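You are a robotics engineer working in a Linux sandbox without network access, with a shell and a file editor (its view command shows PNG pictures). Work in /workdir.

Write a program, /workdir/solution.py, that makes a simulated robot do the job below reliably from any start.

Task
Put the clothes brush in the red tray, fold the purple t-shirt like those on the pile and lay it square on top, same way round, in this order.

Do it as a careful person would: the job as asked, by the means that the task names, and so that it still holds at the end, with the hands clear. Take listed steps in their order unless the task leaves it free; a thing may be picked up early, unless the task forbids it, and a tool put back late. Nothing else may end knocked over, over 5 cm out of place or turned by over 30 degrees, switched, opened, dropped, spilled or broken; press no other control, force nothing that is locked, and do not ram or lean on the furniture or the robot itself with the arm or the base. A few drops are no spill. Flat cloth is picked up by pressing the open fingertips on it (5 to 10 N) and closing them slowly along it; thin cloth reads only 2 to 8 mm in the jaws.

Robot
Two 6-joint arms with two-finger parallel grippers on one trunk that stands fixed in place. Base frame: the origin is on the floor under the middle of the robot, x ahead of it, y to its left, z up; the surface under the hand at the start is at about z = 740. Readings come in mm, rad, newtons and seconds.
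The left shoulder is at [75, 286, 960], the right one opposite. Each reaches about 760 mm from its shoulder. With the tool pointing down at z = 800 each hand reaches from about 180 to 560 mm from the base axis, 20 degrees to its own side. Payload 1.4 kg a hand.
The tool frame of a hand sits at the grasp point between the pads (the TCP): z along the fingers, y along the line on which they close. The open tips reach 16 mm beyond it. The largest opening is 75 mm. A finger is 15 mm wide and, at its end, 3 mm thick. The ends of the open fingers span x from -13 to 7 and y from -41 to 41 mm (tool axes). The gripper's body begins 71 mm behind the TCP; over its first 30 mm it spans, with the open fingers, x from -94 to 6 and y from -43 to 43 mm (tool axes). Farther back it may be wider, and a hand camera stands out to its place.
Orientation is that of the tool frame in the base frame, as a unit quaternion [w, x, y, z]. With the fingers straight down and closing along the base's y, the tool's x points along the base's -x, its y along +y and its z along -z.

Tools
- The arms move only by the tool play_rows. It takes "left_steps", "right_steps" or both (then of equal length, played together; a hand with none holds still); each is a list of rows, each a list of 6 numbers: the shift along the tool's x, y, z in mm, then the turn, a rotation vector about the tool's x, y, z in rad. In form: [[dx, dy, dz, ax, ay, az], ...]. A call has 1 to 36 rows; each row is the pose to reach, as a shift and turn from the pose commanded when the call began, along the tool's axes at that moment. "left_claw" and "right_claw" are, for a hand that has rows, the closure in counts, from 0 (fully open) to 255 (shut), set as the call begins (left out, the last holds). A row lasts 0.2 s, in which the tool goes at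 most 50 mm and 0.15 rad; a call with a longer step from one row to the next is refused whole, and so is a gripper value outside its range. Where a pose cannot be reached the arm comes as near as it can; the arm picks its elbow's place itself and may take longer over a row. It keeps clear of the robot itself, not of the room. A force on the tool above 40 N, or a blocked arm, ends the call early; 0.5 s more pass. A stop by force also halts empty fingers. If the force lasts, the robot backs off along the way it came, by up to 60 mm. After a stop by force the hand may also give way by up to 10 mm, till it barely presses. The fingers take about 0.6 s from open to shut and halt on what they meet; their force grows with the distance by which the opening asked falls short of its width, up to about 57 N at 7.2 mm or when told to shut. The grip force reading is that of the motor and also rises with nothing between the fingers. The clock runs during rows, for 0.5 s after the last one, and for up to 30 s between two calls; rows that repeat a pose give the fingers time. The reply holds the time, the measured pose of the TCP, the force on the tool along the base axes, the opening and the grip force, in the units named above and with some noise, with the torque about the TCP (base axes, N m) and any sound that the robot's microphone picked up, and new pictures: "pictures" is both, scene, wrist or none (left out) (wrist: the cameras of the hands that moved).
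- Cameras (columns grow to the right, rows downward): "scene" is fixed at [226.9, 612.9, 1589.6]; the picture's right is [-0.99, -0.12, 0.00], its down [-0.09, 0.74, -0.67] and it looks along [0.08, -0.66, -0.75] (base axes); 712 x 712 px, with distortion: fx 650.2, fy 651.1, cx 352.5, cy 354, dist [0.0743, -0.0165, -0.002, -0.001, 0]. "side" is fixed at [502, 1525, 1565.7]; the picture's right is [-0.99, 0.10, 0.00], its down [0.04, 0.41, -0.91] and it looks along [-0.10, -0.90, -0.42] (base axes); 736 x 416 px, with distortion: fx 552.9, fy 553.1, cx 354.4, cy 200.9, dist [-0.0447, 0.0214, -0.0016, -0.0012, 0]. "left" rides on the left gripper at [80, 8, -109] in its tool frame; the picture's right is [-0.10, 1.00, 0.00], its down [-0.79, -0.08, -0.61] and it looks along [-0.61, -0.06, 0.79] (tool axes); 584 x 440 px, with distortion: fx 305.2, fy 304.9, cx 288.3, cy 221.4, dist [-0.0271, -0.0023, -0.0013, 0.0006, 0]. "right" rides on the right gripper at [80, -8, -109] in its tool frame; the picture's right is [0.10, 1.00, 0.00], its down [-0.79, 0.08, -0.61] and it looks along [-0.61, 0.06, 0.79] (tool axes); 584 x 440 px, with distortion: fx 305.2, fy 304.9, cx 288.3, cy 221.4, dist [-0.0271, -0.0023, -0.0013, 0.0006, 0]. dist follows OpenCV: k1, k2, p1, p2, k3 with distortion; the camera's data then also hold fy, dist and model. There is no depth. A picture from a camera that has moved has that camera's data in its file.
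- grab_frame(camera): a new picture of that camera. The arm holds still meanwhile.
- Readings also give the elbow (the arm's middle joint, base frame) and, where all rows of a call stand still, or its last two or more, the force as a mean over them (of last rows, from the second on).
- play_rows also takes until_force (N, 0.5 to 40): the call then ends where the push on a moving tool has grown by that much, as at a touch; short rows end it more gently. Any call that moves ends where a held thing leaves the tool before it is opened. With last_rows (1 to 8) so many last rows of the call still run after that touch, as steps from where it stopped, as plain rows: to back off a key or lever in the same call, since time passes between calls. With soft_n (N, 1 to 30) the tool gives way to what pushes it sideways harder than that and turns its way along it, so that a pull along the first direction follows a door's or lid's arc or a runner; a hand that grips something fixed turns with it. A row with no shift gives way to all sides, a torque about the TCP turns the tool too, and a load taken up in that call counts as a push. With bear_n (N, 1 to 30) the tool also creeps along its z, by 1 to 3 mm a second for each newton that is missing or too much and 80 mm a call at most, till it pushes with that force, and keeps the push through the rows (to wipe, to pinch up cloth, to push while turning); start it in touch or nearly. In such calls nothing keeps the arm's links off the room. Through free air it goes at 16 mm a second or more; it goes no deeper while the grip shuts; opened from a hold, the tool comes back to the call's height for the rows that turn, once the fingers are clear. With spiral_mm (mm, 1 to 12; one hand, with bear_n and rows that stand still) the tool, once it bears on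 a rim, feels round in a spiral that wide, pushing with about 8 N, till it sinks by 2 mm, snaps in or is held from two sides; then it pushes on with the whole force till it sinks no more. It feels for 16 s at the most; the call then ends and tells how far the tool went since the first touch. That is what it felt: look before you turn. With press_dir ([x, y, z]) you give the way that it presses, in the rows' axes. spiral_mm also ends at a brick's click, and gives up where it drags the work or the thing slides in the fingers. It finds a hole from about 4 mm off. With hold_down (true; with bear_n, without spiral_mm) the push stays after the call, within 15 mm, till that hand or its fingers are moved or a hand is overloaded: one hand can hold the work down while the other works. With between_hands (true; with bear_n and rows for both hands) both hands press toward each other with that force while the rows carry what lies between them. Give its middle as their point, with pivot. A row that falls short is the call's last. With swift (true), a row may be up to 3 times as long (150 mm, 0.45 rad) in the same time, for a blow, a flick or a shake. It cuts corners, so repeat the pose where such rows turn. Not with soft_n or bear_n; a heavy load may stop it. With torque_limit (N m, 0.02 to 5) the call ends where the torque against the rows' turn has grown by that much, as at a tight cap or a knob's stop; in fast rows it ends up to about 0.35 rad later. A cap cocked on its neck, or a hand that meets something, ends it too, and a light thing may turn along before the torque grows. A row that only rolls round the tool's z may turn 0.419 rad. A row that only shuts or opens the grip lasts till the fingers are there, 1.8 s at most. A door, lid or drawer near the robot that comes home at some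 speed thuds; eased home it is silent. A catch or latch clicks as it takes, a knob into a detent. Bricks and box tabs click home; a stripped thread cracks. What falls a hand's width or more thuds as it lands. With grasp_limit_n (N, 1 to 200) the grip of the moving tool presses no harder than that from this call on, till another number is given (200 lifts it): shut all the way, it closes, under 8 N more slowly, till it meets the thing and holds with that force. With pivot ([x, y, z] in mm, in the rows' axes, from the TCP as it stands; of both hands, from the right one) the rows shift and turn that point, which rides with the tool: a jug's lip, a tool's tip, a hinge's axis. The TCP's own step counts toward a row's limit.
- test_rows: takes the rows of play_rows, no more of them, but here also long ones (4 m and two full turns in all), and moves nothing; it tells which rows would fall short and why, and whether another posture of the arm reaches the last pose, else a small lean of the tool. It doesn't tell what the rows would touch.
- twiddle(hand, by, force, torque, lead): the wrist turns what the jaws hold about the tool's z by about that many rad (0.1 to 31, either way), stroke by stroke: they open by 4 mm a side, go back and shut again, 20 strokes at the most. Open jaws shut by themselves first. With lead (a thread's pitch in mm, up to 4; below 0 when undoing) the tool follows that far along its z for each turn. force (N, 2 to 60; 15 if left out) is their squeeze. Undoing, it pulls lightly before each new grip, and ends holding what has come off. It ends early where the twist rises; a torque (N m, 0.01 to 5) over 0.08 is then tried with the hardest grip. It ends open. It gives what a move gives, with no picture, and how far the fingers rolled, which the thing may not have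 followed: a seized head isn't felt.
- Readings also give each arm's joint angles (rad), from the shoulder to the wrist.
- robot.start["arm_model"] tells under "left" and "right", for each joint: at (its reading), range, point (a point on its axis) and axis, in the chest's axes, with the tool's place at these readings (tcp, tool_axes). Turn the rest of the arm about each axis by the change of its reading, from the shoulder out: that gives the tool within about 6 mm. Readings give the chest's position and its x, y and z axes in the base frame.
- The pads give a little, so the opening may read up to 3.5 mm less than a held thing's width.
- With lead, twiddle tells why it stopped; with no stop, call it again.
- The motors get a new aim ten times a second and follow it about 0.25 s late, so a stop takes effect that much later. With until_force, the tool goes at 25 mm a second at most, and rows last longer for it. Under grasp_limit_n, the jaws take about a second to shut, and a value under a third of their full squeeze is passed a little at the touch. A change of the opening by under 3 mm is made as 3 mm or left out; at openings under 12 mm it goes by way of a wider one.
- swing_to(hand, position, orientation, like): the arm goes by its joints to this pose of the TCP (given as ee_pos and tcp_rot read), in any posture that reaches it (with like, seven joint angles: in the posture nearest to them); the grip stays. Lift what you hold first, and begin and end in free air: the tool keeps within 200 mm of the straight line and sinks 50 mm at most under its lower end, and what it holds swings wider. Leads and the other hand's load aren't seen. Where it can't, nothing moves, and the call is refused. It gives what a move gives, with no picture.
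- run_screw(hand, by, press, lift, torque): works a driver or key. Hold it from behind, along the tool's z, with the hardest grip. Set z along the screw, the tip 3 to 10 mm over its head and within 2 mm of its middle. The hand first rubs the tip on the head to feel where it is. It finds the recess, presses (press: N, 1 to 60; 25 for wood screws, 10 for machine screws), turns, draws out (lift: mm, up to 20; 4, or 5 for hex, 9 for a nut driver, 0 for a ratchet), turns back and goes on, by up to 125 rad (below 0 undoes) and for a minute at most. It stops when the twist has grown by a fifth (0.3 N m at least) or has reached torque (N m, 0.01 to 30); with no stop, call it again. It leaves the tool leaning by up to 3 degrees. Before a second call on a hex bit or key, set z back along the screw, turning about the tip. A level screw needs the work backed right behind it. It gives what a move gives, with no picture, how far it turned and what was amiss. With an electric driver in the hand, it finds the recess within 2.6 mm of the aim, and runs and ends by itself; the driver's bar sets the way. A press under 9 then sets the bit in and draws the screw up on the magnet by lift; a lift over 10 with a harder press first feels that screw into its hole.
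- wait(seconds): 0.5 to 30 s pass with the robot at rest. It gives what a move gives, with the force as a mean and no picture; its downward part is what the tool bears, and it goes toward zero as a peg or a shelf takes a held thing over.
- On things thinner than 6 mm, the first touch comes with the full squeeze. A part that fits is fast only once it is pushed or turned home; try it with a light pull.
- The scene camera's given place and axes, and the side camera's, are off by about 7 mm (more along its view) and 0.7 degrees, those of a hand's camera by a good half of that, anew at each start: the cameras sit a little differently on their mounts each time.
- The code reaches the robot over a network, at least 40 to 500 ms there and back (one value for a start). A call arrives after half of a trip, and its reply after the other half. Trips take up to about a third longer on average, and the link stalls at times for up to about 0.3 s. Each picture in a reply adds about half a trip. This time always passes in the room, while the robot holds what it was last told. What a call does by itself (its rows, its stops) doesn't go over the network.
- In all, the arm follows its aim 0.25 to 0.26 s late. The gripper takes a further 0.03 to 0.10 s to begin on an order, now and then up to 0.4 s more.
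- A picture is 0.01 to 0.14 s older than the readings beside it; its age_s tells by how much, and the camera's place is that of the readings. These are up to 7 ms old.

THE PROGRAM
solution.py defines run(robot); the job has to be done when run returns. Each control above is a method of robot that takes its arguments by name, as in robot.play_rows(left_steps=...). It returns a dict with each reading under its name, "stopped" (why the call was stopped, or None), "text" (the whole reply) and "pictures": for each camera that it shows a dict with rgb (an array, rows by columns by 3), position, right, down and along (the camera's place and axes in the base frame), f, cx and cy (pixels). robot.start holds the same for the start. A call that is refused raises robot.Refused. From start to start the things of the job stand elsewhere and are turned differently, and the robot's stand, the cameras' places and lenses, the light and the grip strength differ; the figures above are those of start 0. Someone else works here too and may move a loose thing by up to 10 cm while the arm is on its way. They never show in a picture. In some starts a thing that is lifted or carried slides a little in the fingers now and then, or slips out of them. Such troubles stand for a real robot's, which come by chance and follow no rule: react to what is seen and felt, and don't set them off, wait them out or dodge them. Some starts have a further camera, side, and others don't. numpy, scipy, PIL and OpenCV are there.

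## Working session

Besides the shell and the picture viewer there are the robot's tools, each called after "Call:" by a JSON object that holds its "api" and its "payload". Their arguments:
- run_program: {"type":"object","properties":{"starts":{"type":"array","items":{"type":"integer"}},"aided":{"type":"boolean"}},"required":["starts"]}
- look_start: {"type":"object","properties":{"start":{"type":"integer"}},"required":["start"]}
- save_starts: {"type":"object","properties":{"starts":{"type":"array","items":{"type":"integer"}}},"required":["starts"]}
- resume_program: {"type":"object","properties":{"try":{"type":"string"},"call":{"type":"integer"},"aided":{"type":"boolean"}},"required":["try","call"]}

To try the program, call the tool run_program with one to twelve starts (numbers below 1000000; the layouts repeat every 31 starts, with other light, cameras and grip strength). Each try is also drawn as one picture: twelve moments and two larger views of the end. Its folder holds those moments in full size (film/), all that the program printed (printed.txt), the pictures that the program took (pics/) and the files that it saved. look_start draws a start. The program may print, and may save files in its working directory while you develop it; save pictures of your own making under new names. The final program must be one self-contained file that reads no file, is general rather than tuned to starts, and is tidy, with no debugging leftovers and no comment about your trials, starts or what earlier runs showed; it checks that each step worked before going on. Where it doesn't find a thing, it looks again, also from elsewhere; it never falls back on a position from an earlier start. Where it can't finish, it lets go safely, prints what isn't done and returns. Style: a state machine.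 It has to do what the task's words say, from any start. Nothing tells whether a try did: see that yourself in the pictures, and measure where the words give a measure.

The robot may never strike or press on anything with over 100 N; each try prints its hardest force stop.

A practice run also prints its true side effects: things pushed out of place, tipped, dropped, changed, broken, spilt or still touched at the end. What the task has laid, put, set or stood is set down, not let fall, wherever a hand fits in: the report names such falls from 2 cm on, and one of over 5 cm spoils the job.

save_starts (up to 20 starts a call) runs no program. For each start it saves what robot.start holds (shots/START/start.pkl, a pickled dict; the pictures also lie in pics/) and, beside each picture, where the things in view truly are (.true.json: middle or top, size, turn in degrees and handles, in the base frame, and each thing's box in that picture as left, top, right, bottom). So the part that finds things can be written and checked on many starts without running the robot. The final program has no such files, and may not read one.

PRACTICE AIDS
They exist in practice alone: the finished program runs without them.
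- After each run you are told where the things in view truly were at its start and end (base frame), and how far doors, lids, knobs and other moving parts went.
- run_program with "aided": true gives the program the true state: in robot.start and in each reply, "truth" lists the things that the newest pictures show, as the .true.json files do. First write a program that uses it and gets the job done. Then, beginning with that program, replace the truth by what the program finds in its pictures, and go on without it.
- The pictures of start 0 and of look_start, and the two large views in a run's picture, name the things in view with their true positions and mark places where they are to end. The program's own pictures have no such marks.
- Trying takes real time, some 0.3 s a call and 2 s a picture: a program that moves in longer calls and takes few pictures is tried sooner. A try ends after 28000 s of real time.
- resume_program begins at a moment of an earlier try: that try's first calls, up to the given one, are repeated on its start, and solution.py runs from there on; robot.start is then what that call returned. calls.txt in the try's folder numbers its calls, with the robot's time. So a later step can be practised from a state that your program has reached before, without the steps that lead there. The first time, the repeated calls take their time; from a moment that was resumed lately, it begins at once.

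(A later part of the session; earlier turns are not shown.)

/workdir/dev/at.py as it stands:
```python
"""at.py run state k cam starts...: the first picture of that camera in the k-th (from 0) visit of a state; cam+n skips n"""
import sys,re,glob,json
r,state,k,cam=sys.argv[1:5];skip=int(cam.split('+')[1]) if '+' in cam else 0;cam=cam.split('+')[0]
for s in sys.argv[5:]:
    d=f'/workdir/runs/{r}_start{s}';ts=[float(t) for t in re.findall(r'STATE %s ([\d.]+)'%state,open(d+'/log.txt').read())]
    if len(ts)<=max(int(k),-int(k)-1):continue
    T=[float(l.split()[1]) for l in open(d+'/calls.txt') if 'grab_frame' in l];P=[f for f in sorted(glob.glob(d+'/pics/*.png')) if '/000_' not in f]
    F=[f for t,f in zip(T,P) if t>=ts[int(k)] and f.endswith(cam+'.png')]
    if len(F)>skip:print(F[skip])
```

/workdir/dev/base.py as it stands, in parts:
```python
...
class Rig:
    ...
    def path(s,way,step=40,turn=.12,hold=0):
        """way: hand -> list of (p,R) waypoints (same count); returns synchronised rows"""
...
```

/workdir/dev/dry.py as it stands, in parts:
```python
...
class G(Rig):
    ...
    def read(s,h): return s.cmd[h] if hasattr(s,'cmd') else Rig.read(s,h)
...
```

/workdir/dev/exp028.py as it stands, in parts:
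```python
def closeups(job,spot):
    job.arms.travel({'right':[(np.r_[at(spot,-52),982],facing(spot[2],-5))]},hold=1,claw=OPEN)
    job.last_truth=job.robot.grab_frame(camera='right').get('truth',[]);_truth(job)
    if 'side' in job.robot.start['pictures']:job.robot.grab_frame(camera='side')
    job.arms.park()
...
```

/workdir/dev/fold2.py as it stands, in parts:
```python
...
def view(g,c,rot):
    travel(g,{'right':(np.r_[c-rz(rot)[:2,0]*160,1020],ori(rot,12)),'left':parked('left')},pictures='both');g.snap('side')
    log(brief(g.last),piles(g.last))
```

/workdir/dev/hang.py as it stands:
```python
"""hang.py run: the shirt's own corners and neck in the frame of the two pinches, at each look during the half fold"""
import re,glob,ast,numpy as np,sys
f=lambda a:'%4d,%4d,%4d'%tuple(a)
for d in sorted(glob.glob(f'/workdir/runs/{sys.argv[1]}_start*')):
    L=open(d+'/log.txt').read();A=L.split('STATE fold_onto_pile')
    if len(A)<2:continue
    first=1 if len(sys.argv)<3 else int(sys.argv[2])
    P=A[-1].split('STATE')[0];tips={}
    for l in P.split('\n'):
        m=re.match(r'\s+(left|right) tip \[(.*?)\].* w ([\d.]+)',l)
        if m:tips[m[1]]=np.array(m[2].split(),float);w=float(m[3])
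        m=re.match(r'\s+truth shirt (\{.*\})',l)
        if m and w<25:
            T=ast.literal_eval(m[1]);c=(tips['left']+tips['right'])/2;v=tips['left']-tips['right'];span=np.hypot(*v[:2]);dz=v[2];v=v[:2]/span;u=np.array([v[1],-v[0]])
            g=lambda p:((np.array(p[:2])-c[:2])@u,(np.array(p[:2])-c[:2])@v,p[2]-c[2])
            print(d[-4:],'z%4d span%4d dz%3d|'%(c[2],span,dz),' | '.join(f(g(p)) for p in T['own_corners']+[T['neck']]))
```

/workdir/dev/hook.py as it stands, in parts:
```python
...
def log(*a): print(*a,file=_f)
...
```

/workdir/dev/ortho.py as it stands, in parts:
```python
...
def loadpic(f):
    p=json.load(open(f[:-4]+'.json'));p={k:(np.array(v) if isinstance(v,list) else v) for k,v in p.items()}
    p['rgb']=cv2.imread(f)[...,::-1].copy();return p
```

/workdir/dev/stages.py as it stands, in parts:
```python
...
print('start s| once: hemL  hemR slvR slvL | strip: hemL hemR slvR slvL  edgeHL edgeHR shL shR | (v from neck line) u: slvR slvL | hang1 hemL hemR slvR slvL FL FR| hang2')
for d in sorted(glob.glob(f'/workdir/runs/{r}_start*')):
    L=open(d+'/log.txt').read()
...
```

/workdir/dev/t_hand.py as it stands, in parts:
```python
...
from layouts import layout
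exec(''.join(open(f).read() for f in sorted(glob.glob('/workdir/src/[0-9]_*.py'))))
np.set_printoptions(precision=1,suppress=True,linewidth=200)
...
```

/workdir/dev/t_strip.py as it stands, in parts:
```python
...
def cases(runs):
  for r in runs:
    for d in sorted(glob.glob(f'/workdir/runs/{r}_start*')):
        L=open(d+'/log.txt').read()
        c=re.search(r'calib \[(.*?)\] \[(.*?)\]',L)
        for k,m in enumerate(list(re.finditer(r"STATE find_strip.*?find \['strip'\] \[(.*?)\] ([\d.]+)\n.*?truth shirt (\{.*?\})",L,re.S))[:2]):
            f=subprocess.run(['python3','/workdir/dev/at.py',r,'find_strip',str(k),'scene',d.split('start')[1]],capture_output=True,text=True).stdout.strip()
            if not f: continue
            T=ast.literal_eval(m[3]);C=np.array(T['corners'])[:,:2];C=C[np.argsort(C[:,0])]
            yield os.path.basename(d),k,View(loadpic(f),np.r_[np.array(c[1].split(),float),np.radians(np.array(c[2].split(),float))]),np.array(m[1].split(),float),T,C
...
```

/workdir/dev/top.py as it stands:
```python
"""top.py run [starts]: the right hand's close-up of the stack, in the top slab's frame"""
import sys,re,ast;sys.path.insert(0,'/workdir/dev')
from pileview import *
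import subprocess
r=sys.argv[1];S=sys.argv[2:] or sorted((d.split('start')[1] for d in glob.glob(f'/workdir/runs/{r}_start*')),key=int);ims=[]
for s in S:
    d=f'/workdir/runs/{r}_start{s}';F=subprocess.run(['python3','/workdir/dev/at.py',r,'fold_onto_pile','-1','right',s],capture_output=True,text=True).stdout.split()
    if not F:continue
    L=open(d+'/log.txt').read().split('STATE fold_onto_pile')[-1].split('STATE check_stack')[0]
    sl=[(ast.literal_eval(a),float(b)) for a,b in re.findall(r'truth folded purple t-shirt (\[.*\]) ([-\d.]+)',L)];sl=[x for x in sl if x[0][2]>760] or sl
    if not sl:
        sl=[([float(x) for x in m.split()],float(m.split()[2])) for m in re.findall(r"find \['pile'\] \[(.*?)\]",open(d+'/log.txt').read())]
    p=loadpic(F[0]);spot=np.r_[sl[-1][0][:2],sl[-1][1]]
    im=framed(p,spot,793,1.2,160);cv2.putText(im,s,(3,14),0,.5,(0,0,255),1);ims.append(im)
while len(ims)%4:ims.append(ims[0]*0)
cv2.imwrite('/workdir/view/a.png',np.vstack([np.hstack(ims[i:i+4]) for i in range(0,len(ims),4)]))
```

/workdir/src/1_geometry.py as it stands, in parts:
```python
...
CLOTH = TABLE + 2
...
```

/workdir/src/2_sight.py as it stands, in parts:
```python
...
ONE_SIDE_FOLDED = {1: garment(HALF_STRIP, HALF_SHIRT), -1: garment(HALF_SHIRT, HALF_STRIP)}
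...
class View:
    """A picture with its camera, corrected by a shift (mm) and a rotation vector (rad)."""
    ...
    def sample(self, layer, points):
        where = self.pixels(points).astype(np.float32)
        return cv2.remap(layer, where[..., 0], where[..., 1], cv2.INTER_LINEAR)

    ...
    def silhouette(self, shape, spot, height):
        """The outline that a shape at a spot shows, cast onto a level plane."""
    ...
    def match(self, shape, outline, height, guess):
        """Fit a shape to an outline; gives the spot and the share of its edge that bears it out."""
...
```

```bash
cd /workdir; cat > dev/trace.py <<'EOF'
"""trace.py run: hem corner and sleeve tip (outward, height) from the pinch while a side is laid; the other side's too"""
import re,glob,ast,numpy as np,sys
for d in sorted(glob.glob(f'/workdir/runs/{sys.argv[1]}_start*')):
    L=open(d+'/log.txt').read()
    for k,P in enumerate(L.split('STATE fold_side')[1:]):
        P=re.split('STATE (?:fold|draw|fetch)',P)[0];tips={};rows=[];last=None
        for l in P.split('\n'):
            m=re.match(r'\s+(left|right) tip \[(.*?)\].* w ([\d.]+)',l)
            if m:
                if float(m[3])<20:tips[m[1]]=np.array(m[2].split(),float)
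            m=re.match(r'\s+truth shirt (\{.*\})',l)
            if m and tips:rows.append((dict(tips),ast.literal_eval(m[1])))
        if not rows:continue
        t=rows[0][0];s=1 if t['left'][0]>t['right'][0] else -1;far,near=('left','right')[::s]
        hi,si=(0,3) if s==1 else (1,2)
        g=lambda p,q:'%4d,%3d'%(s*(p[1]-q[1]),p[2]-742)
        print(d[-4:],k,'%2d hem'%s,' |'.join('%3d:'%(t[near][2]-742)+g(T['own_corners'][hi],t[near]) for t,T in rows[:5]),' other y',*['%4d'%(s*T['own_corners'][1-hi][1]) for t,T in rows[:5]],' slv',' |'.join(g(T['own_corners'][si],t[far]) for t,T in rows[:5]))
EOF
python3 dev/trace.py 028; python3 dev/stages.py 028 | cut -c1-100; python3 dev/hang.py 028; python3 dev/top.py 028
```

```text
2065 0 -1 hem 186:  12,106 | 74:  10,  0 | 15: -61, -1 |  7: -70, -1 |  7: -78, -1  other y -224 -219 -190 -160 -160  slv   15,  8 | -82, -1 |-141, -1 |-153, -1 |-153, -1
2065 1  1 hem 185:  27,130 | 74:  29, 21 | 14: -32,  0 |  9: -37,  0 |  9: -47,  0  other y   -1   -2   -3    1    0  slv   35, 25 | -56,  7 |-123,  7 |-129,  8 |-129,  8
2066 0 -1 hem 119:  30, 56 | 68:  15,  4 | 15: -50,  0 |  7: -53, -1 |  7: -54,  0  other y -213 -215 -185 -158 -158  slv   30,  5 | -64, -1 |-124, -1 |-145,  0 |-145,  0
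2066 1  1 hem 116:  15, 44 | 67: -18,  2 | 15: -64,  5 |  7: -67,  5 |  7: -67,  4  other y  -13  -13   -2   23   23  slv   47,  7 | -52,  3 |-112,  3 |-115,  3 |-116,  3
2067 0  1 hem 111:  18, 35 | 61:  -4,  0 | 15: -55,  0 | 10: -54,  1 | 10: -64,  0  other y -138 -138 -138 -125 -126  slv   32, 11 | -54,  2 |-119,  4 |-130,  6 |-131,  6
2067 1 -1 hem 111:  29, 47 | 60:  21,  0 | 14: -30,  0 |  9: -34,  0 |  9: -49,  0  other y  -49  -52  -53  -52  -54  slv   31, 11 | -68,  7 |-130, 11 |-133, 13 |-134, 12
2068 0 -1 hem 187:  14,109 | 75:   4, -1 | 14: -63,  0 |  8: -69,  0 |  8: -84,  2  other y -220 -216 -194 -164 -163  slv   23,  3 | -72, -1 |-130, -1 |-142, -1 |-142, -1
2068 1  1 hem 185:  15,155 | 75:  17, 44 | 15: -11,  0 |  9: -17,  0 |  9: -29,  0  other y    7    7    8   21   22  slv   11, 22 | -74,  3 |-127,  3 |-129,  3 |-130,  3
2069 0  1 hem 120:  20, 38 | 67: -14,  0 | 15: -75,  4 |  8: -78,  6 |  8: -86,  2  other y -149 -149 -148 -118 -119  slv   26,  6 | -63, -1 |-133,  1 |-144,  0 |-145,  1
2069 1 -1 hem 117:  18, 49 | 67: -34, 17 | 14: -58,  5 |  8: -60, -1 |  8: -71,  0  other y  -31  -31  -32  -31  -31  slv   55,  8 | -44,  3 |-110,  3 |-120,  3 |-120,  3
2070 0 -1 hem 110:   9, 25 | 59: -27,  0 | 13: -77, -1 |  5: -85, -1 |  5: -86, -1  other y -230 -222 -187 -159 -159  slv   48,  3 | -52, -1 |-122, -1 |-128,  2 |-130,  2
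2070 1  1 hem 110:  15, 56 | 61:   3,  6 | 16: -46,  0 |  6: -49,  0 |  6: -48,  0  other y   14   14   14   20   21  slv   55,  5 | -41,  3 |-101,  3 |-103,  3 |-105,  3
2071 0  1 hem 185:  13,102 | 73:   4,  0 | 15: -49,  0 | 11: -48, -1 | 11: -59,  0  other y -206 -200 -155 -125 -126  slv   35, 10 | -60, -1 |-110,  4 |-111,  4 |-112,  4
2071 1 -1 hem 187:  27,126 | 75:  12, 11 | 13: -54,  0 |  5: -60,  0 |  5: -66,  0  other y  -57  -57  -59  -52  -52  slv   14, 14 | -89,  3 |-145,  3 |-153,  6 |-155,  4
2072 0  1 hem 118:  23, 54 | 68:  12,  4 | 12: -48,  0 |  5: -52,  5 |  5: -57,  0  other y -195 -197 -153 -121 -122  slv   38,  4 | -57, -1 |-118,  8 |-117,  3 |-119,  3
2072 1 -1 hem 122:  26, 51 | 69: -20, 10 | 16: -58,  0 |  7: -60,  0 |  7: -73, -1  other y  -57  -57  -58  -56  -56  slv   36,  8 | -63,  3 |-123,  7 |-127, 10 |-129,  9
2073 0 -1 hem 110:  13, 22 | 59: -15,  0 | 15: -65, -1 |  9: -67, -1 |  9: -81,  0  other y -252 -242 -199 -171 -172  slv   21, 10 | -77, -1 |-138, -1 |-144,  0 |-144,  0
2073 1  1 hem 112:  30, 56 | 60:   2, 10 | 15: -25,  0 | 11: -25,  0 | 11: -36,  0  other y   11   11   10   20   20  slv   61,  3 | -36,  3 | -91,  3 | -93,  3 | -95,  3
start s| once: hemL  hemR slvR slvL | strip: hemL hemR slvR slvL  edgeHL edgeHR shL shR | (v from ne
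2065 -1|  166    8   79  268 |   13   93  173   35     93  -28  173   -6 |  395  389 |   87  -28   2
2066 -1|  157  -20   66  270 |   25   93  183   59    102  -17  175  -17 |  404  414 |   37  -18   2
2067  1|    9 -168 -274  -52 |  -87  -86  -43 -151    -35  -98   12 -151 |  426  408 |   52  -79   1
2068 -1|  172   20   74  274 |   21  100  183   32    100  -11  183  -17 |  395  389 |   97  -31   5
2069  1|  -15 -165 -275  -72 | -102  -19  -62 -165      4 -104   10 -165 |  418  403 |   67  -65   2
2070 -1|  150    3   42  268 |   76  115  166   70    120   31  166    2 |  420  410 |   82  -28   3
2071  1|   13 -167 -269  -33 |  -88  -26  -28 -143      3  -99    7 -135 |  400  396 |   82  -46   5
2072  1|    9 -170 -271  -48 |  -80  -27  -42 -151      6  -80    3 -151 |  422  395 |   84  -53   5
2073 -1|  163   -2   55  270 |   88  113  174   72    123   67  174    3 |  412  405 |  100  -15   3
2065 z1015 span 133 dz  4|  -12,  92,-219 |    4, -26,-219 |    0,  30,-137 |   19, -26,-120 |   29,  -1,-182
2066 z1012 span 118 dz  0|    7,  38,-234 |    2, -16,-227 |   16,  28,-178 |   22, -42,-142 |   30,  -1,-197
2067 z1014 span 143 dz  4|    9,  54,-219 |    9, -77,-233 |   15,  19,-140 |   -5, -10,-133 |   32,  -1,-177
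2068 z1015 span 133 dz  0|    3,  71,-239 |   14, -56,-237 |   -2,  32,-148 |   24, -19,-140 |   34, -26,-189
2069 z1016 span 132 dz  1|   14,  75,-237 |    9, -56,-237 |   16,  36,-153 |   10, -38,-149 |   34,   5,-204
2070 z1015 span 121 dz  1|    4,  86,-252 |    5, -23,-231 |    7,  40,-170 |   20, -16,-168 |   32,   4,-202
2071 z1015 span 129 dz  3|    2,  65,-234 |    3, -62,-226 |   25,  38,-130 |    1, -26,-139 |   29, -18,-180
2072 z1012 span 128 dz  2|    4,  70,-234 |    5, -67,-227 |   26,  35,-142 |    5, -39,-132 |   32, -16,-190
2073 z1014 span 121 dz  8|    8,  88,-243 |    6, -26,-213 |    6,  25,-154 |   19, -16,-170 |   30, -12,-191
```

```bash
cd /workdir; cat > dev/trace2.py <<'EOF'
"""trace2.py run: the hem corner from the pinch before it, at the top and at the end"""
import re,glob,ast,numpy as np,sys
for d in sorted(glob.glob(f'/workdir/runs/{sys.argv[1]}_start*')):
    L=open(d+'/log.txt').read();S=L.split('STATE fold_side')
    for k,P in enumerate(S[1:]):
        B=ast.literal_eval(re.findall(r'truth shirt (\{.*\})',S[k])[-1]);fit=re.findall(r"find \[.*?\] \[(.*?)\]",S[k])[-1]
        P=re.split('STATE (?:fold|draw|fetch)',P)[0];tips={};rows=[];first={};W={}
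        for l in P.split('\n'):
            m=re.match(r'\s+(left|right) tip \[(.*?)\].* w ([\d.]+)',l)
            if m and float(m[3])<20:tips[m[1]]=np.array(m[2].split(),float);first.setdefault(m[1],tips[m[1]]);W.setdefault(m[1],[]).append(float(m[3]))
            m=re.match(r'\s+truth shirt (\{.*\})',l)
            if m and tips:rows.append((dict(tips),ast.literal_eval(m[1])))
        if not rows:continue
        t=rows[0][0];s=1 if t['left'][0]>t['right'][0] else -1;far,near=('left','right')[::s]
        hi,si=(0,3) if s==1 else (1,2)
        g=lambda p,q:'%4d,%4d,%4d'%(p[0]-q[0],s*(p[1]-q[1]),p[2]-q[2])
        print(d[-4:],k,'%2d'%s,'hem',g(B['own_corners'][hi],first[near]),'|',g(rows[0][1]['own_corners'][hi],t[near]),'|',g(rows[4][1]['own_corners'][hi],rows[4][0][near]),W[near][:2],' slv',g(B['own_corners'][si],first[far]),'|',g(rows[0][1]['own_corners'][si],t[far]),'|',g(rows[4][1]['own_corners'][si],rows[4][0][far]),W[far][:2],'fit',fit,'neck',B['neck'][:2])
EOF
python3 dev/trace2.py 028
```

```text
2065 0 -1 hem  -26, 105,   0 |  -31,  12, -80 |  -24, -78,  -8 [3.1, 3.1]  slv  -57, 188,   0 |  -48,  15,-171 |  -51,-153,  -7 [2.8, 2.8] fit 185.5  60.5  -0.1 neck [668.0, 60.0]
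2065 1  1 hem  -28,  90,   3 |  -34,  27, -55 |  -29, -47,  -9 [3.4, 3.4]  slv  -54, 182,   6 |  -53,  35,-154 |  -54,-129,   6 [3.4, 3.4] fit 184.7 -14.    0.1 neck [664.0, -6.0]
2066 0 -1 hem    1,  79,   1 |   -7,  30, -63 |  -10, -54,  -7 [2.9, 2.9]  slv  -52, 189,  -9 |  -26,  30,-182 |  -41,-145, -11 [2.5, 2.5] fit 185.   60.8   0.6 neck [673.0, 68.0]
2066 1  1 hem  -19,  91,   2 |  -17,  15, -72 |  -16, -67,  -3 [2.9, 2.9]  slv  -56, 187,  -4 |  -26,  47,-169 |  -36,-116,  -7 [3.8, 3.6] fit 187.7 -16.9   1.4 neck [670.0, 1.0]
2067 0  1 hem  -27,  96,  -5 |  -19,  18, -76 |  -24, -64, -10 [3.1, 3.1]  slv  -56, 183,   0 |  -24,  32,-165 |  -41,-131,   2 [3.5, 3.1] fit 185.1  16.6  -0.4 neck [668.0, 10.0]
2067 1 -1 hem  -24,  83,   0 |  -10,  29, -64 |  -18, -49,  -9 [3.1, 3.1]  slv  -57, 181,  -2 |  -20,  31,-168 |  -37,-134,   5 [3.5, 3.5] fit 185.   39.4   0.2 neck [666.0, 42.0]
2068 0 -1 hem  -13,  98,  -3 |  -27,  14, -78 |  -19, -84,  -6 [3.0, 3.0]  slv  -54, 189,  -4 |  -50,  23,-173 |  -52,-142,  -8 [2.7, 2.7] fit 189.4  63.4   0.1 neck [674.0, 62.0]
2068 1  1 hem  -17,  59,  -4 |  -26,  15, -30 |  -26, -29,  -9 [4.3, 4.3]  slv  -58, 174,  -4 |  -56,  11,-160 |  -54,-130,  -6 [3.5, 3.2] fit 190.   23.4  -3.1 neck [674.0, -9.0]
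2069 0  1 hem  -22, 101,  -4 |  -20,  20, -82 |  -20, -86,  -6 [3.4, 3.4]  slv  -55, 187,  -5 |  -27,  26,-177 |  -44,-145,  -9 [3.6, 3.6] fit 181.8  12.5  -0.5 neck [668.0, 10.0]
2069 1 -1 hem  -22,  81,   7 |  -13,  18, -68 |  -12, -71,  -8 [3.4, 3.4]  slv  -56, 178, -12 |  -21,  55,-168 |  -34,-120, -13 [2.9, 2.9] fit 187.8  46.9  -1.1 neck [670.0, 46.0]
2070 0 -1 hem   -5,  80,   5 |   -2,   9, -85 |   -3, -86,  -6 [3.2, 3.2]  slv  -49, 185,  -8 |  -13,  48,-173 |  -24,-130,  -8 [2.6, 2.6] fit 185.4 104.6   1.6 neck [673.0, 121.0]
2070 1  1 hem  -20,  84,  13 |  -14,  15, -54 |  -15, -48,  -6 [3.5, 3.5]  slv  -58, 187,  -7 |  -22,  55,-174 |  -33,-105, -13 [3.8, 3.5] fit 187.6  -8.2   1.  neck [672.0, 9.0]
2071 0  1 hem  -25, 107,  -8 |  -30,  13, -83 |  -22, -59, -11 [3.5, 3.5]  slv  -54, 187,   0 |  -47,  35,-166 |  -58,-112,   0 [3.5, 3.5] fit 185.5 -39.3   0.1 neck [668.0, -40.0]
2071 1 -1 hem  -25,  86,   9 |  -27,  27, -61 |  -26, -66,  -5 [3.2, 3.2]  slv  -58, 185,  -2 |  -53,  14,-171 |  -54,-155,  -3 [2.5, 2.5] fit 184.5  44.4   0.7 neck [665.0, 41.0]
2072 0  1 hem  -27, 105,   0 |  -28,  23, -64 |  -29, -57,  -5 [3.5, 3.5]  slv  -57, 190,  -4 |  -44,  38,-174 |  -52,-119,  -6 [3.5, 3.5] fit 185.9 -40.6   0.2 neck [668.0, -40.0]
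2072 1 -1 hem  -26,  94,   6 |  -19,  26, -71 |  -24, -73,  -8 [3.1, 3.1]  slv  -56, 187,  -1 |  -26,  36,-172 |  -34,-129,   2 [3.1, 2.7] fit 187.3  54.3   0.3 neck [666.0, 48.0]
2073 0 -1 hem  -24,  96,  -1 |  -14,  13, -88 |  -16, -81,  -9 [2.8, 2.8]  slv  -56, 181,   2 |  -22,  21,-167 |  -37,-144,  -2 [2.5, 2.5] fit 184.8 103.5   0.2 neck [668.0, 110.0]
2073 1  1 hem  -28,  93,   1 |  -22,  30, -56 |  -31, -36, -11 [3.1, 3.1]  slv  -63, 195,  -8 |  -31,  61,-176 |  -50, -95, -12 [3.4, 3.4] fit 182.1  -7.8   0.3 neck [663.0, 9.0]
```

```bash
cd /workdir; ls runs | cut -d_ -f1 | uniq -c | tail -14 | tr '\n' ';'; for r in 021 022; do grep -h "^variant" runs/${r}_start*/log.txt | cut -c1-50 | cat -n; python3 dev/hang.py $r | grep -v " z 8" | awk '!s[$1]++'; done
```

```text
     12 013;     12 014;      1 015;     12 016;     12 017;     12 020;     12 021;     12 022;      6 023;      5 024;     12 025;      2 026;     12 027;      9 028;     1	variant {} {'shirt': array([184., -40.,   0.]), 'p
     2	variant {'MIDDLE_INSET': 20} {'shirt': array([184.
     3	variant {'MIDDLE_INSET': 42} {'shirt': array([184.
     4	variant {'MIDDLE_SPREAD': 8} {'shirt': array([184.
     5	variant {} {'shirt': array([184., -40.,   0.]), 'p
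     6	variant {'MIDDLE_INSET': 20} {'shirt': array([184.
     7	variant {'MIDDLE_INSET': 42} {'shirt': array([184.
     8	variant {'MIDDLE_SPREAD': 8} {'shirt': array([184.
     9	variant {} {'shirt': array([234.,  60.,   0.]), 'p
    10	variant {'MIDDLE_INSET': 20} {'shirt': array([184.
    11	variant {'MIDDLE_INSET': 42} {'shirt': array([184.
    12	variant {'MIDDLE_SPREAD': 8} {'shirt': array([234.
2017 z1009 span 144 dz  2|  -12,  67,-211 |    3, -76,-224 |   -1,   7,-148 |    5,  47,-150 |   23,  -5,-206
2018 z1009 span 171 dz  2|    1,  73,-211 |    8, -88,-220 |    9,   6,-145 |    2,  36,-150 |   28,  -2,-204
2019 z1007 span 159 dz  3|    0,  71,-232 |   -4, -76,-235 |    8,  11,-147 |   -1,  10,-139 |   33,  -2,-200
2020 z1008 span 179 dz  3|    1,  68,-222 |   -4, -61,-215 |    7, -36,-171 |    0,  13,-175 |   21,   3,-217
2023 z1007 span 160 dz  3|  -12, 112,-216 |   -2, -48,-209 |    1,  -2,-157 |    7,   7,-150 |   18,  -8,-209
2024 z1009 span 183 dz  3|    3,  71,-235 |  -26,-103,-198 |   -3,  -4,-138 |    8,   6,-160 |   37,  -9,-197
2025 z1007 span 125 dz  2|   -6,  66,-193 |  -22, -43,-201 |   13,  18,-147 |    6,  27,-145 |   25,  11,-210
2026 z1009 span 173 dz  4|    5,  47,-217 |    0, -64,-189 |    9, -12,-151 |   10,   7,-138 |   29,   2,-199
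     1	variant {} {'shirt': array([184., -40.,   0.]), 'p
     2	variant {} {'shirt': array([184., -40.,   0.]), 'p
     3	variant {} {'shirt': array([184.,  60.,   0.]), 'p
     4	variant {} {'shirt': array([234.,  60.,   0.]), 'p
     5	variant {} {'shirt': array([184.,  10.,   0.]), 'p
     6	variant {} {'shirt': array([184.,  10.,   0.]), 'p
     7	variant {} {'shirt': array([184.,  10.,   0.]), 'p
     8	variant {} {'shirt': array([184.,  60.,   0.]), 'p
     9	variant {} {'shirt': array([234.,  60.,   0.]), 'p
    10	variant {} {'shirt': array([184.,  10.,   0.]), 'p
    11	variant {} {'shirt': array([234.,  60.,   0.]), 'p
    12	variant {} {'shirt': array([184.,  10.,   0.]), 'p
2027 z1004 span 145 dz  5|  -12,  87,-241 |   -9, -82,-219 |    7,  -4,-155 |  -13,   0,-159 |   19,   7,-213
2028 z1004 span 155 dz  4|    6,  48,-212 |    0, -71,-220 |    1, -23,-147 |   22,  10,-156 |   41,   5,-199
2029 z1004 span 127 dz  2|    3,  60,-226 |    0, -23,-213 |    1,  22,-160 |   17,   3,-162 |   39,  -7,-218
2030 z1003 span 139 dz  2|    2,  75,-213 |    8, -37,-222 |   -8,   0,-173 |   11,  21,-160 |   35,   2,-218
2031 z1004 span 114 dz  3|    1,  69,-231 |    1, -30,-210 |   24,  15,-165 |    0,   1,-191 |   43,   0,-219
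2032 z1003 span 160 dz  5|  -22, 103,-222 |  -11,-105,-225 |    3, -78,-189 |   21,  24,-162 |   33,   1,-232
2033 z1003 span 150 dz  0|    7,  72,-214 |   -2, -53,-211 |   17,   0,-153 |   14,  22,-162 |   30,   4,-206
2034 z1006 span 162 dz  3|  -58,  95,-203 |   -2, -38,-193 |    9,  -2,-182 |   -4,  86,-134 |   22,  13,-208
2035 z1002 span 151 dz  3|  -26, 103,-230 |    2, -48,-221 |    4,  16,-158 |    5,  29,-139 |   31,  10,-205
2036 z1005 span 149 dz  4|    2,  98,-222 |   -9, -62,-214 |    1, -20,-195 |   11,  16,-153 |   25,  42,-217
2037 z1003 span 145 dz  2|    0, 102,-213 |    6, -51,-207 |   19,  14,-149 |   19,  64,-139 |   33,   0,-197
2038 z1004 span 139 dz  2|    4, 101,-216 |   -7, -41,-212 |   -6, -37,-173 |   -1,  17,-185 |   33,  29,-214
```

```bash
cd /workdir; python3 - <<'EOF'
import json
for t in json.load(open('/workdir/shots/0/pics/000_scene.true.json'))['things'] if isinstance(json.load(open('/workdir/shots/0/pics/000_scene.true.json')),dict) else json.load(open('/workdir/shots/0/pics/000_scene.true.json')):print(t)
EOF
ls runs/028_start2065/pics | tail -5
```

```text
{'name': 'clothes brush', 'centre': [711.0, -438.0, 757.0], 'size': [44.0, 130.0, 34.0], 'yaw': -27.0, 'tilt': 0, 'foot_top_z': [740.0, 774.0], 'box': [147, 199, 202, 246]}
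{'name': 'red tray', 'top': [315.0, 295.0, 744.0], 'size': [102.0, 182.0], 'yaw': -90.0}
{'name': 'purple t-shirt', 'centre': [444.0, -40.0, 742.0], 'corners': [[184.0, -222.0, 743.0], [571.0, -315.0, 743.0], [571.0, 234.0, 743.0], [184.0, 142.0, 742.0]], 'top_z': 747.0, 'own_corners': [[184.0, 142.0, 742.0], [184.0, -222.0, 743.0], [571.0, -315.0, 743.0], [571.0, 234.0, 743.0]], 'lies_open': 1.0, 'neck': [668.0, -40.0, 742.0], 'box': [110, 270, 427, 541]}
{'name': 'folded purple t-shirt', 'centre': [428.0, -477.0, 771.0], 'size': [215.0, 244.0, 21.0], 'yaw': -96.0, 'tilt': 0, 'foot_top_z': [761.0, 781.0], 'box': [248, 214, 366, 248]}
{'name': 'folded purple t-shirt', 'centre': [425.0, -478.0, 750.0], 'size': [215.0, 244.0, 21.0], 'yaw': -99.0, 'tilt': 0, 'foot_top_z': [738.0, 762.0], 'box': [251, 233, 373, 260]}
{'name': 'red tray', 'centre': [315.0, 295.0, 754.0], 'size': [110.0, 190.0, 28.0], 'yaw': -90.0, 'tilt': 0, 'foot_top_z': [740.0, 768.0], 'box': [225, 541, 387, 653]}
098_right.png
099_side.json
099_side.png
101_scene.json
101_scene.png
```

View /workdir/view/a.png

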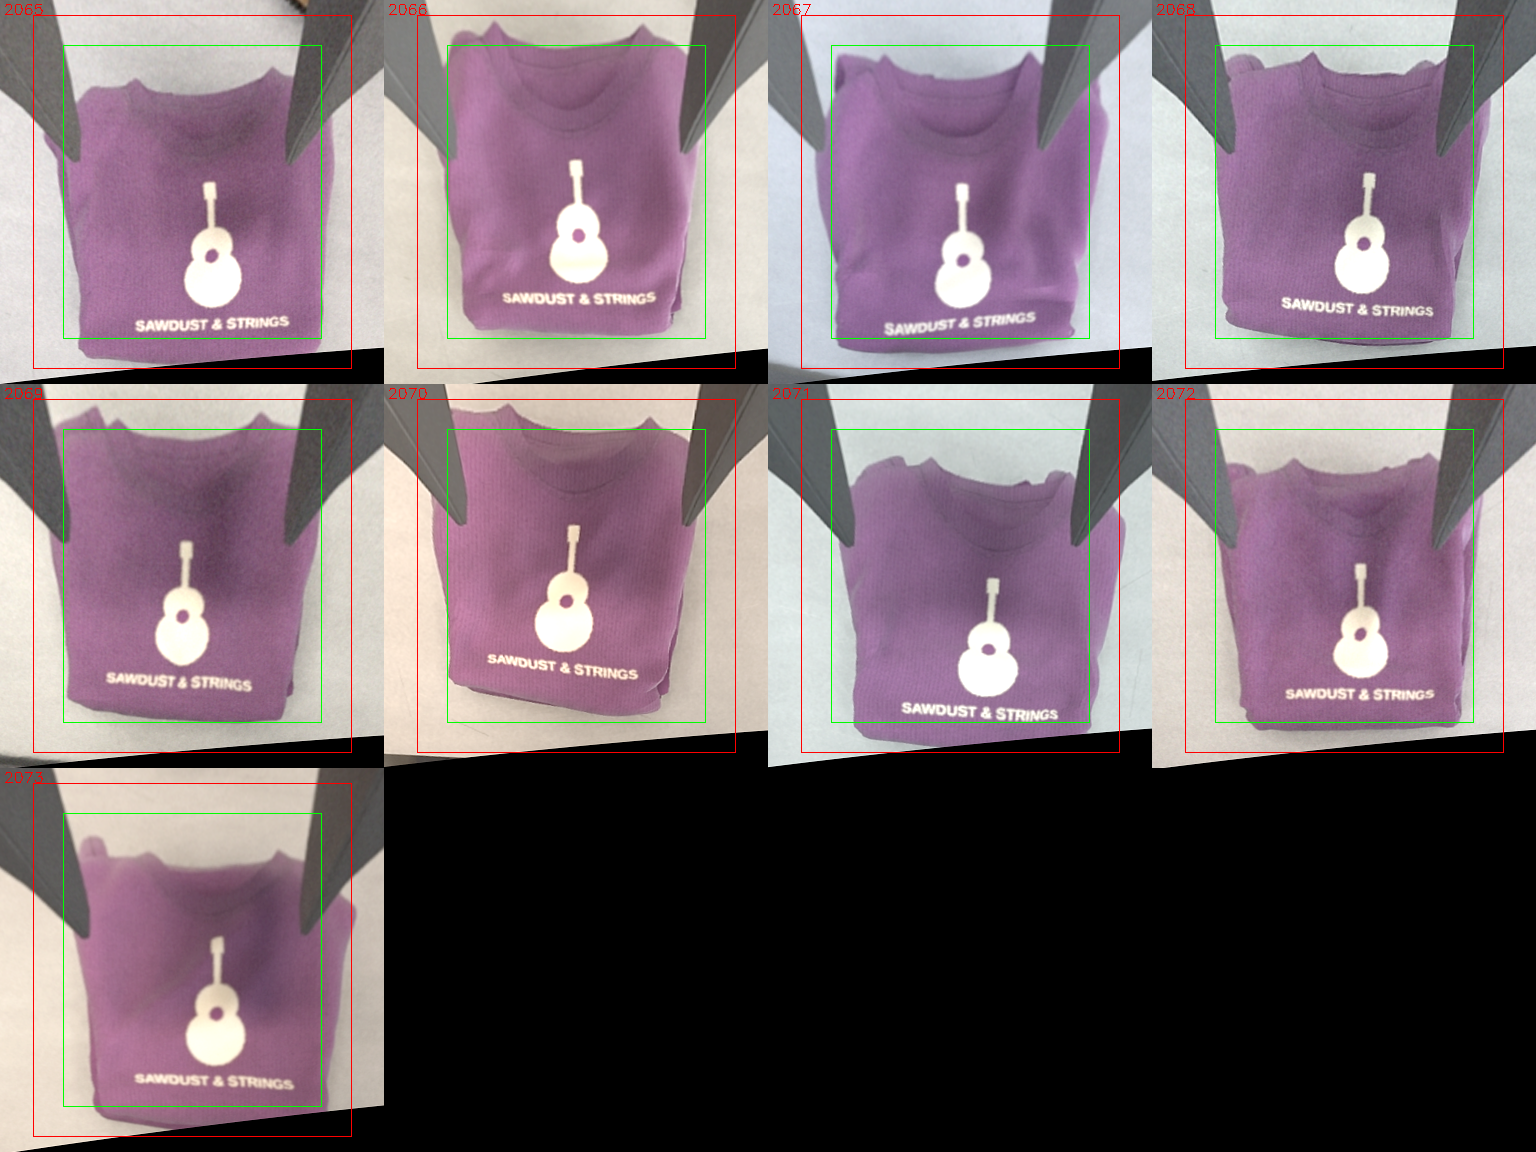

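```bash
cd /workdir; cat dev/ortho.py | head -40; cat dev/om.py; cat dev/t_once.py | head -30
```

```text
import pickle,json,numpy as np,cv2,sys
def project(p,P):
    d=np.asarray(P,float)-np.asarray(p['position'])
    z=d@np.asarray(p['along']);x=d@np.asarray(p['right'])/z;y=d@np.asarray(p['down'])/z
    k1,k2,p1,p2,k3=p['dist'];r2=x*x+y*y;k=1+k1*r2+k2*r2*r2+k3*r2**3
    xd=x*k+2*p1*x*y+p2*(r2+2*x*x);yd=y*k+p1*(r2+2*y*y)+2*p2*x*y
    return np.stack([p['f']*xd+p['cx'],p['fy']*yd+p['cy']],-1)
def ortho(p,z,x0=100,x1=900,y0=-700,y1=600,s=1.0):
    xs=np.arange(x1,x0,-1/s);ys=np.arange(y1,y0,-1/s)
    X,Y=np.meshgrid(xs,ys,indexing='ij')
    uv=project(p,np.stack([X,Y,np.full_like(X,z)],-1)).astype(np.float32)
    return cv2.remap(p['rgb'],uv[...,0],uv[...,1],cv2.INTER_CUBIC)
def rays(p,uv):
    uv=np.asarray(uv,np.float64).reshape(-1,1,2)
    K=np.array([[p['f'],0,p['cx']],[0,p['fy'],p['cy']],[0,0,1]])
    n=cv2.undistortPoints(uv,K,np.asarray(p['dist'],float)).reshape(-1,2)
    d=n[:,:1]*p['right']+n[:,1:]*p['down']+np.asarray(p['along'])
    return d/np.linalg.norm(d,axis=1)[:,None]
def tri(obs):
    A=np.zeros((3,3));b=np.zeros(3)
    for p,uv in obs:
        d=rays(p,uv)[0];M=np.eye(3)-np.outer(d,d);A+=M;b+=M@p['position']
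    return np.linalg.solve(A,b)
def loadpic(f):
    p=json.load(open(f[:-4]+'.json'));p={k:(np.array(v) if isinstance(v,list) else v) for k,v in p.items()}
    p['rgb']=cv2.imread(f)[...,::-1].copy();return p
import sys;sys.path.insert(0,'/workdir/dev')
from ortho import *
import os
# om.py out cols scale x0,x1,y0,y1,z files
out,cols,s=sys.argv[1],int(sys.argv[2]),float(sys.argv[3]);x0,x1,y0,y1,z=map(float,sys.argv[4].split(','))
ims=[]
for f in sys.argv[5:]:
    im=ortho(loadpic(f),z,x0,x1,y0,y1,s)[...,::-1].astype(np.float32)
    im=np.clip(im*200/np.percentile(im,90),0,255).astype(np.uint8).copy()
    for x in range(0,1000,100):
        for y in range(-800,700,100): cv2.drawMarker(im,(int((y1-y)*s),int((x1-x)*s)),(0,200,0),0,5)
    cv2.putText(im,f.split('/')[-3]+' '+os.path.basename(f)[:-4],(3,14),0,.45,(0,0,255),1);ims.append(im)
while len(ims)%cols:ims.append(ims[0]*0)
cv2.imwrite(out,np.vstack([np.hstack(ims[i:i+cols]) for i in range(0,len(ims),cols)]))
from t_find import *
import glob,re,ast
np.set_printoptions(precision=1,suppress=True)
for d in sorted(glob.glob('/workdir/runs/016_start*')):
    c=truefit(loadpic(d+'/pics/001_scene.png'),truths(0));L=[ast.literal_eval(l) for l in open(d+'/log.txt') if l.startswith("{'own")]
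    v=View(loadpic(d+'/pics/012_scene.png'),c);s=v.find(ONE_SIDE_FOLDED[1],PURPLE,.2);t=L[1];sh=v.share
    wrong=[]
    for q in (SHIRT,STRIP): v.find(q,PURPLE,.01);wrong.append(round(v.share,2))
    w=View(loadpic(d+'/pics/031_scene.png'),c);s2=w.find(STRIP,PURPLE,.2)
    print(d[-8:],s,round(sh,2),wrong,'hem',at(s,0,-182)-t['own_corners'][1][:2],'sleeve',at(s,387,-275)-t['own_corners'][2][:2],'neck',at(s,484,0)-t['neck'][:2],'| strip',s2,round(w.share,2),None if s2 is None else at(s2,484,0)-L[2]['neck'][:2])
```

```bash
cd /workdir; cat > dev/lib.py <<'EOF'
"""helpers for offline checks on the pictures of a run"""
import sys,re,glob,ast,os;sys.path.insert(0,'/workdir/dev')
from ortho import *
exec(''.join(open(f).read() for f in sorted(glob.glob('/workdir/src/[0-9]_*.py'))))
np.set_printoptions(precision=1,suppress=True,linewidth=200)
def dirs(*runs):return [d for r in runs for d in sorted(glob.glob(f'/workdir/runs/{r}_start*'))]
def correction(L):
    m=re.search(r'calib \[(.*?)\] \[(.*?)\]',L);return np.r_[np.array(m[1].split(),float),np.radians(np.array(m[2].split(),float))]
def frames(d):
    T=[float(l.split()[1]) for l in open(d+'/calls.txt') if 'grab_frame' in l]
    return list(zip(T,[f for f in sorted(glob.glob(d+'/pics/*.png')) if '/000_' not in f]))
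def looks(d,state):
    """for each visit of a state: the view of its first scene picture, the truth then, and the log from there"""
    L=open(d+'/log.txt').read();F=frames(d);out=[]
    for m in re.finditer(r'STATE %s ([\d.]+)'%state,L):
        f=[f for t,f in F if t>=float(m[1]) and f.endswith('scene.png')]
        T=re.search(r'truth shirt (\{.*\})',L[m.end():])
        if f:out.append((View(loadpic(f[0]),correction(L)),ast.literal_eval(T[1]) if T else None,L[m.end():],f[0]))
    return out
def flat(view,x0,x1,y0,y1,s,z=742):
    X,Y=np.meshgrid(np.arange(x1,x0,-1/s),np.arange(y1,y0,-1/s),indexing='ij')
    im=view.sample(view.picture['rgb'],np.stack([X,Y,np.full_like(X,z)],-1))[...,::-1].astype(np.float32)
    im=(np.clip(im/np.percentile(im,90)*.85,0,1)**.75*255).astype(np.uint8).copy()
    return im,lambda p:np.round((np.array([y1,x1])-np.asarray(p)[...,1::-1])*s).astype(np.int32)
def sheet(ims,cols,out='/workdir/view/a.png'):
    while len(ims)%cols:ims.append(ims[0]*0)
    cv2.imwrite(out,np.vstack([np.hstack(ims[i:i+cols]) for i in range(0,len(ims),cols)]))
def label(im,t):cv2.putText(im,t,(3,14),0,.5,(0,0,255),1)
EOF
cat > dev/t_once2.py <<'EOF'
from lib import *
ims=[]
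for d in dirs('028')+dirs('027')[:3]:
    v,T,L,f=looks(d,'find_flat_shirt')[-1]
    m=re.search(r"find \['once(.)'\] \[(.*?)\]",L);spot=np.array(m[2].split(),float);side=1 if m[1]=='L' else -1
    y=T['neck'][1]-side*85
    im,px=flat(v,150,720,y-230,y+230,.8)
    cv2.polylines(im,[px(v.silhouette(ONE_SIDE_FOLDED[side],spot,CLOTH))],True,(0,255,0),1)
    for p in T['own_corners']+[T['neck']]:cv2.drawMarker(im,px(p[:2]).tolist(),(0,255,255),0,7)
    label(im,d[-4:]);ims.append(im)
sheet(ims,4)
EOF
cd dev; python3 t_once2.py
```

```text
(no output)
```

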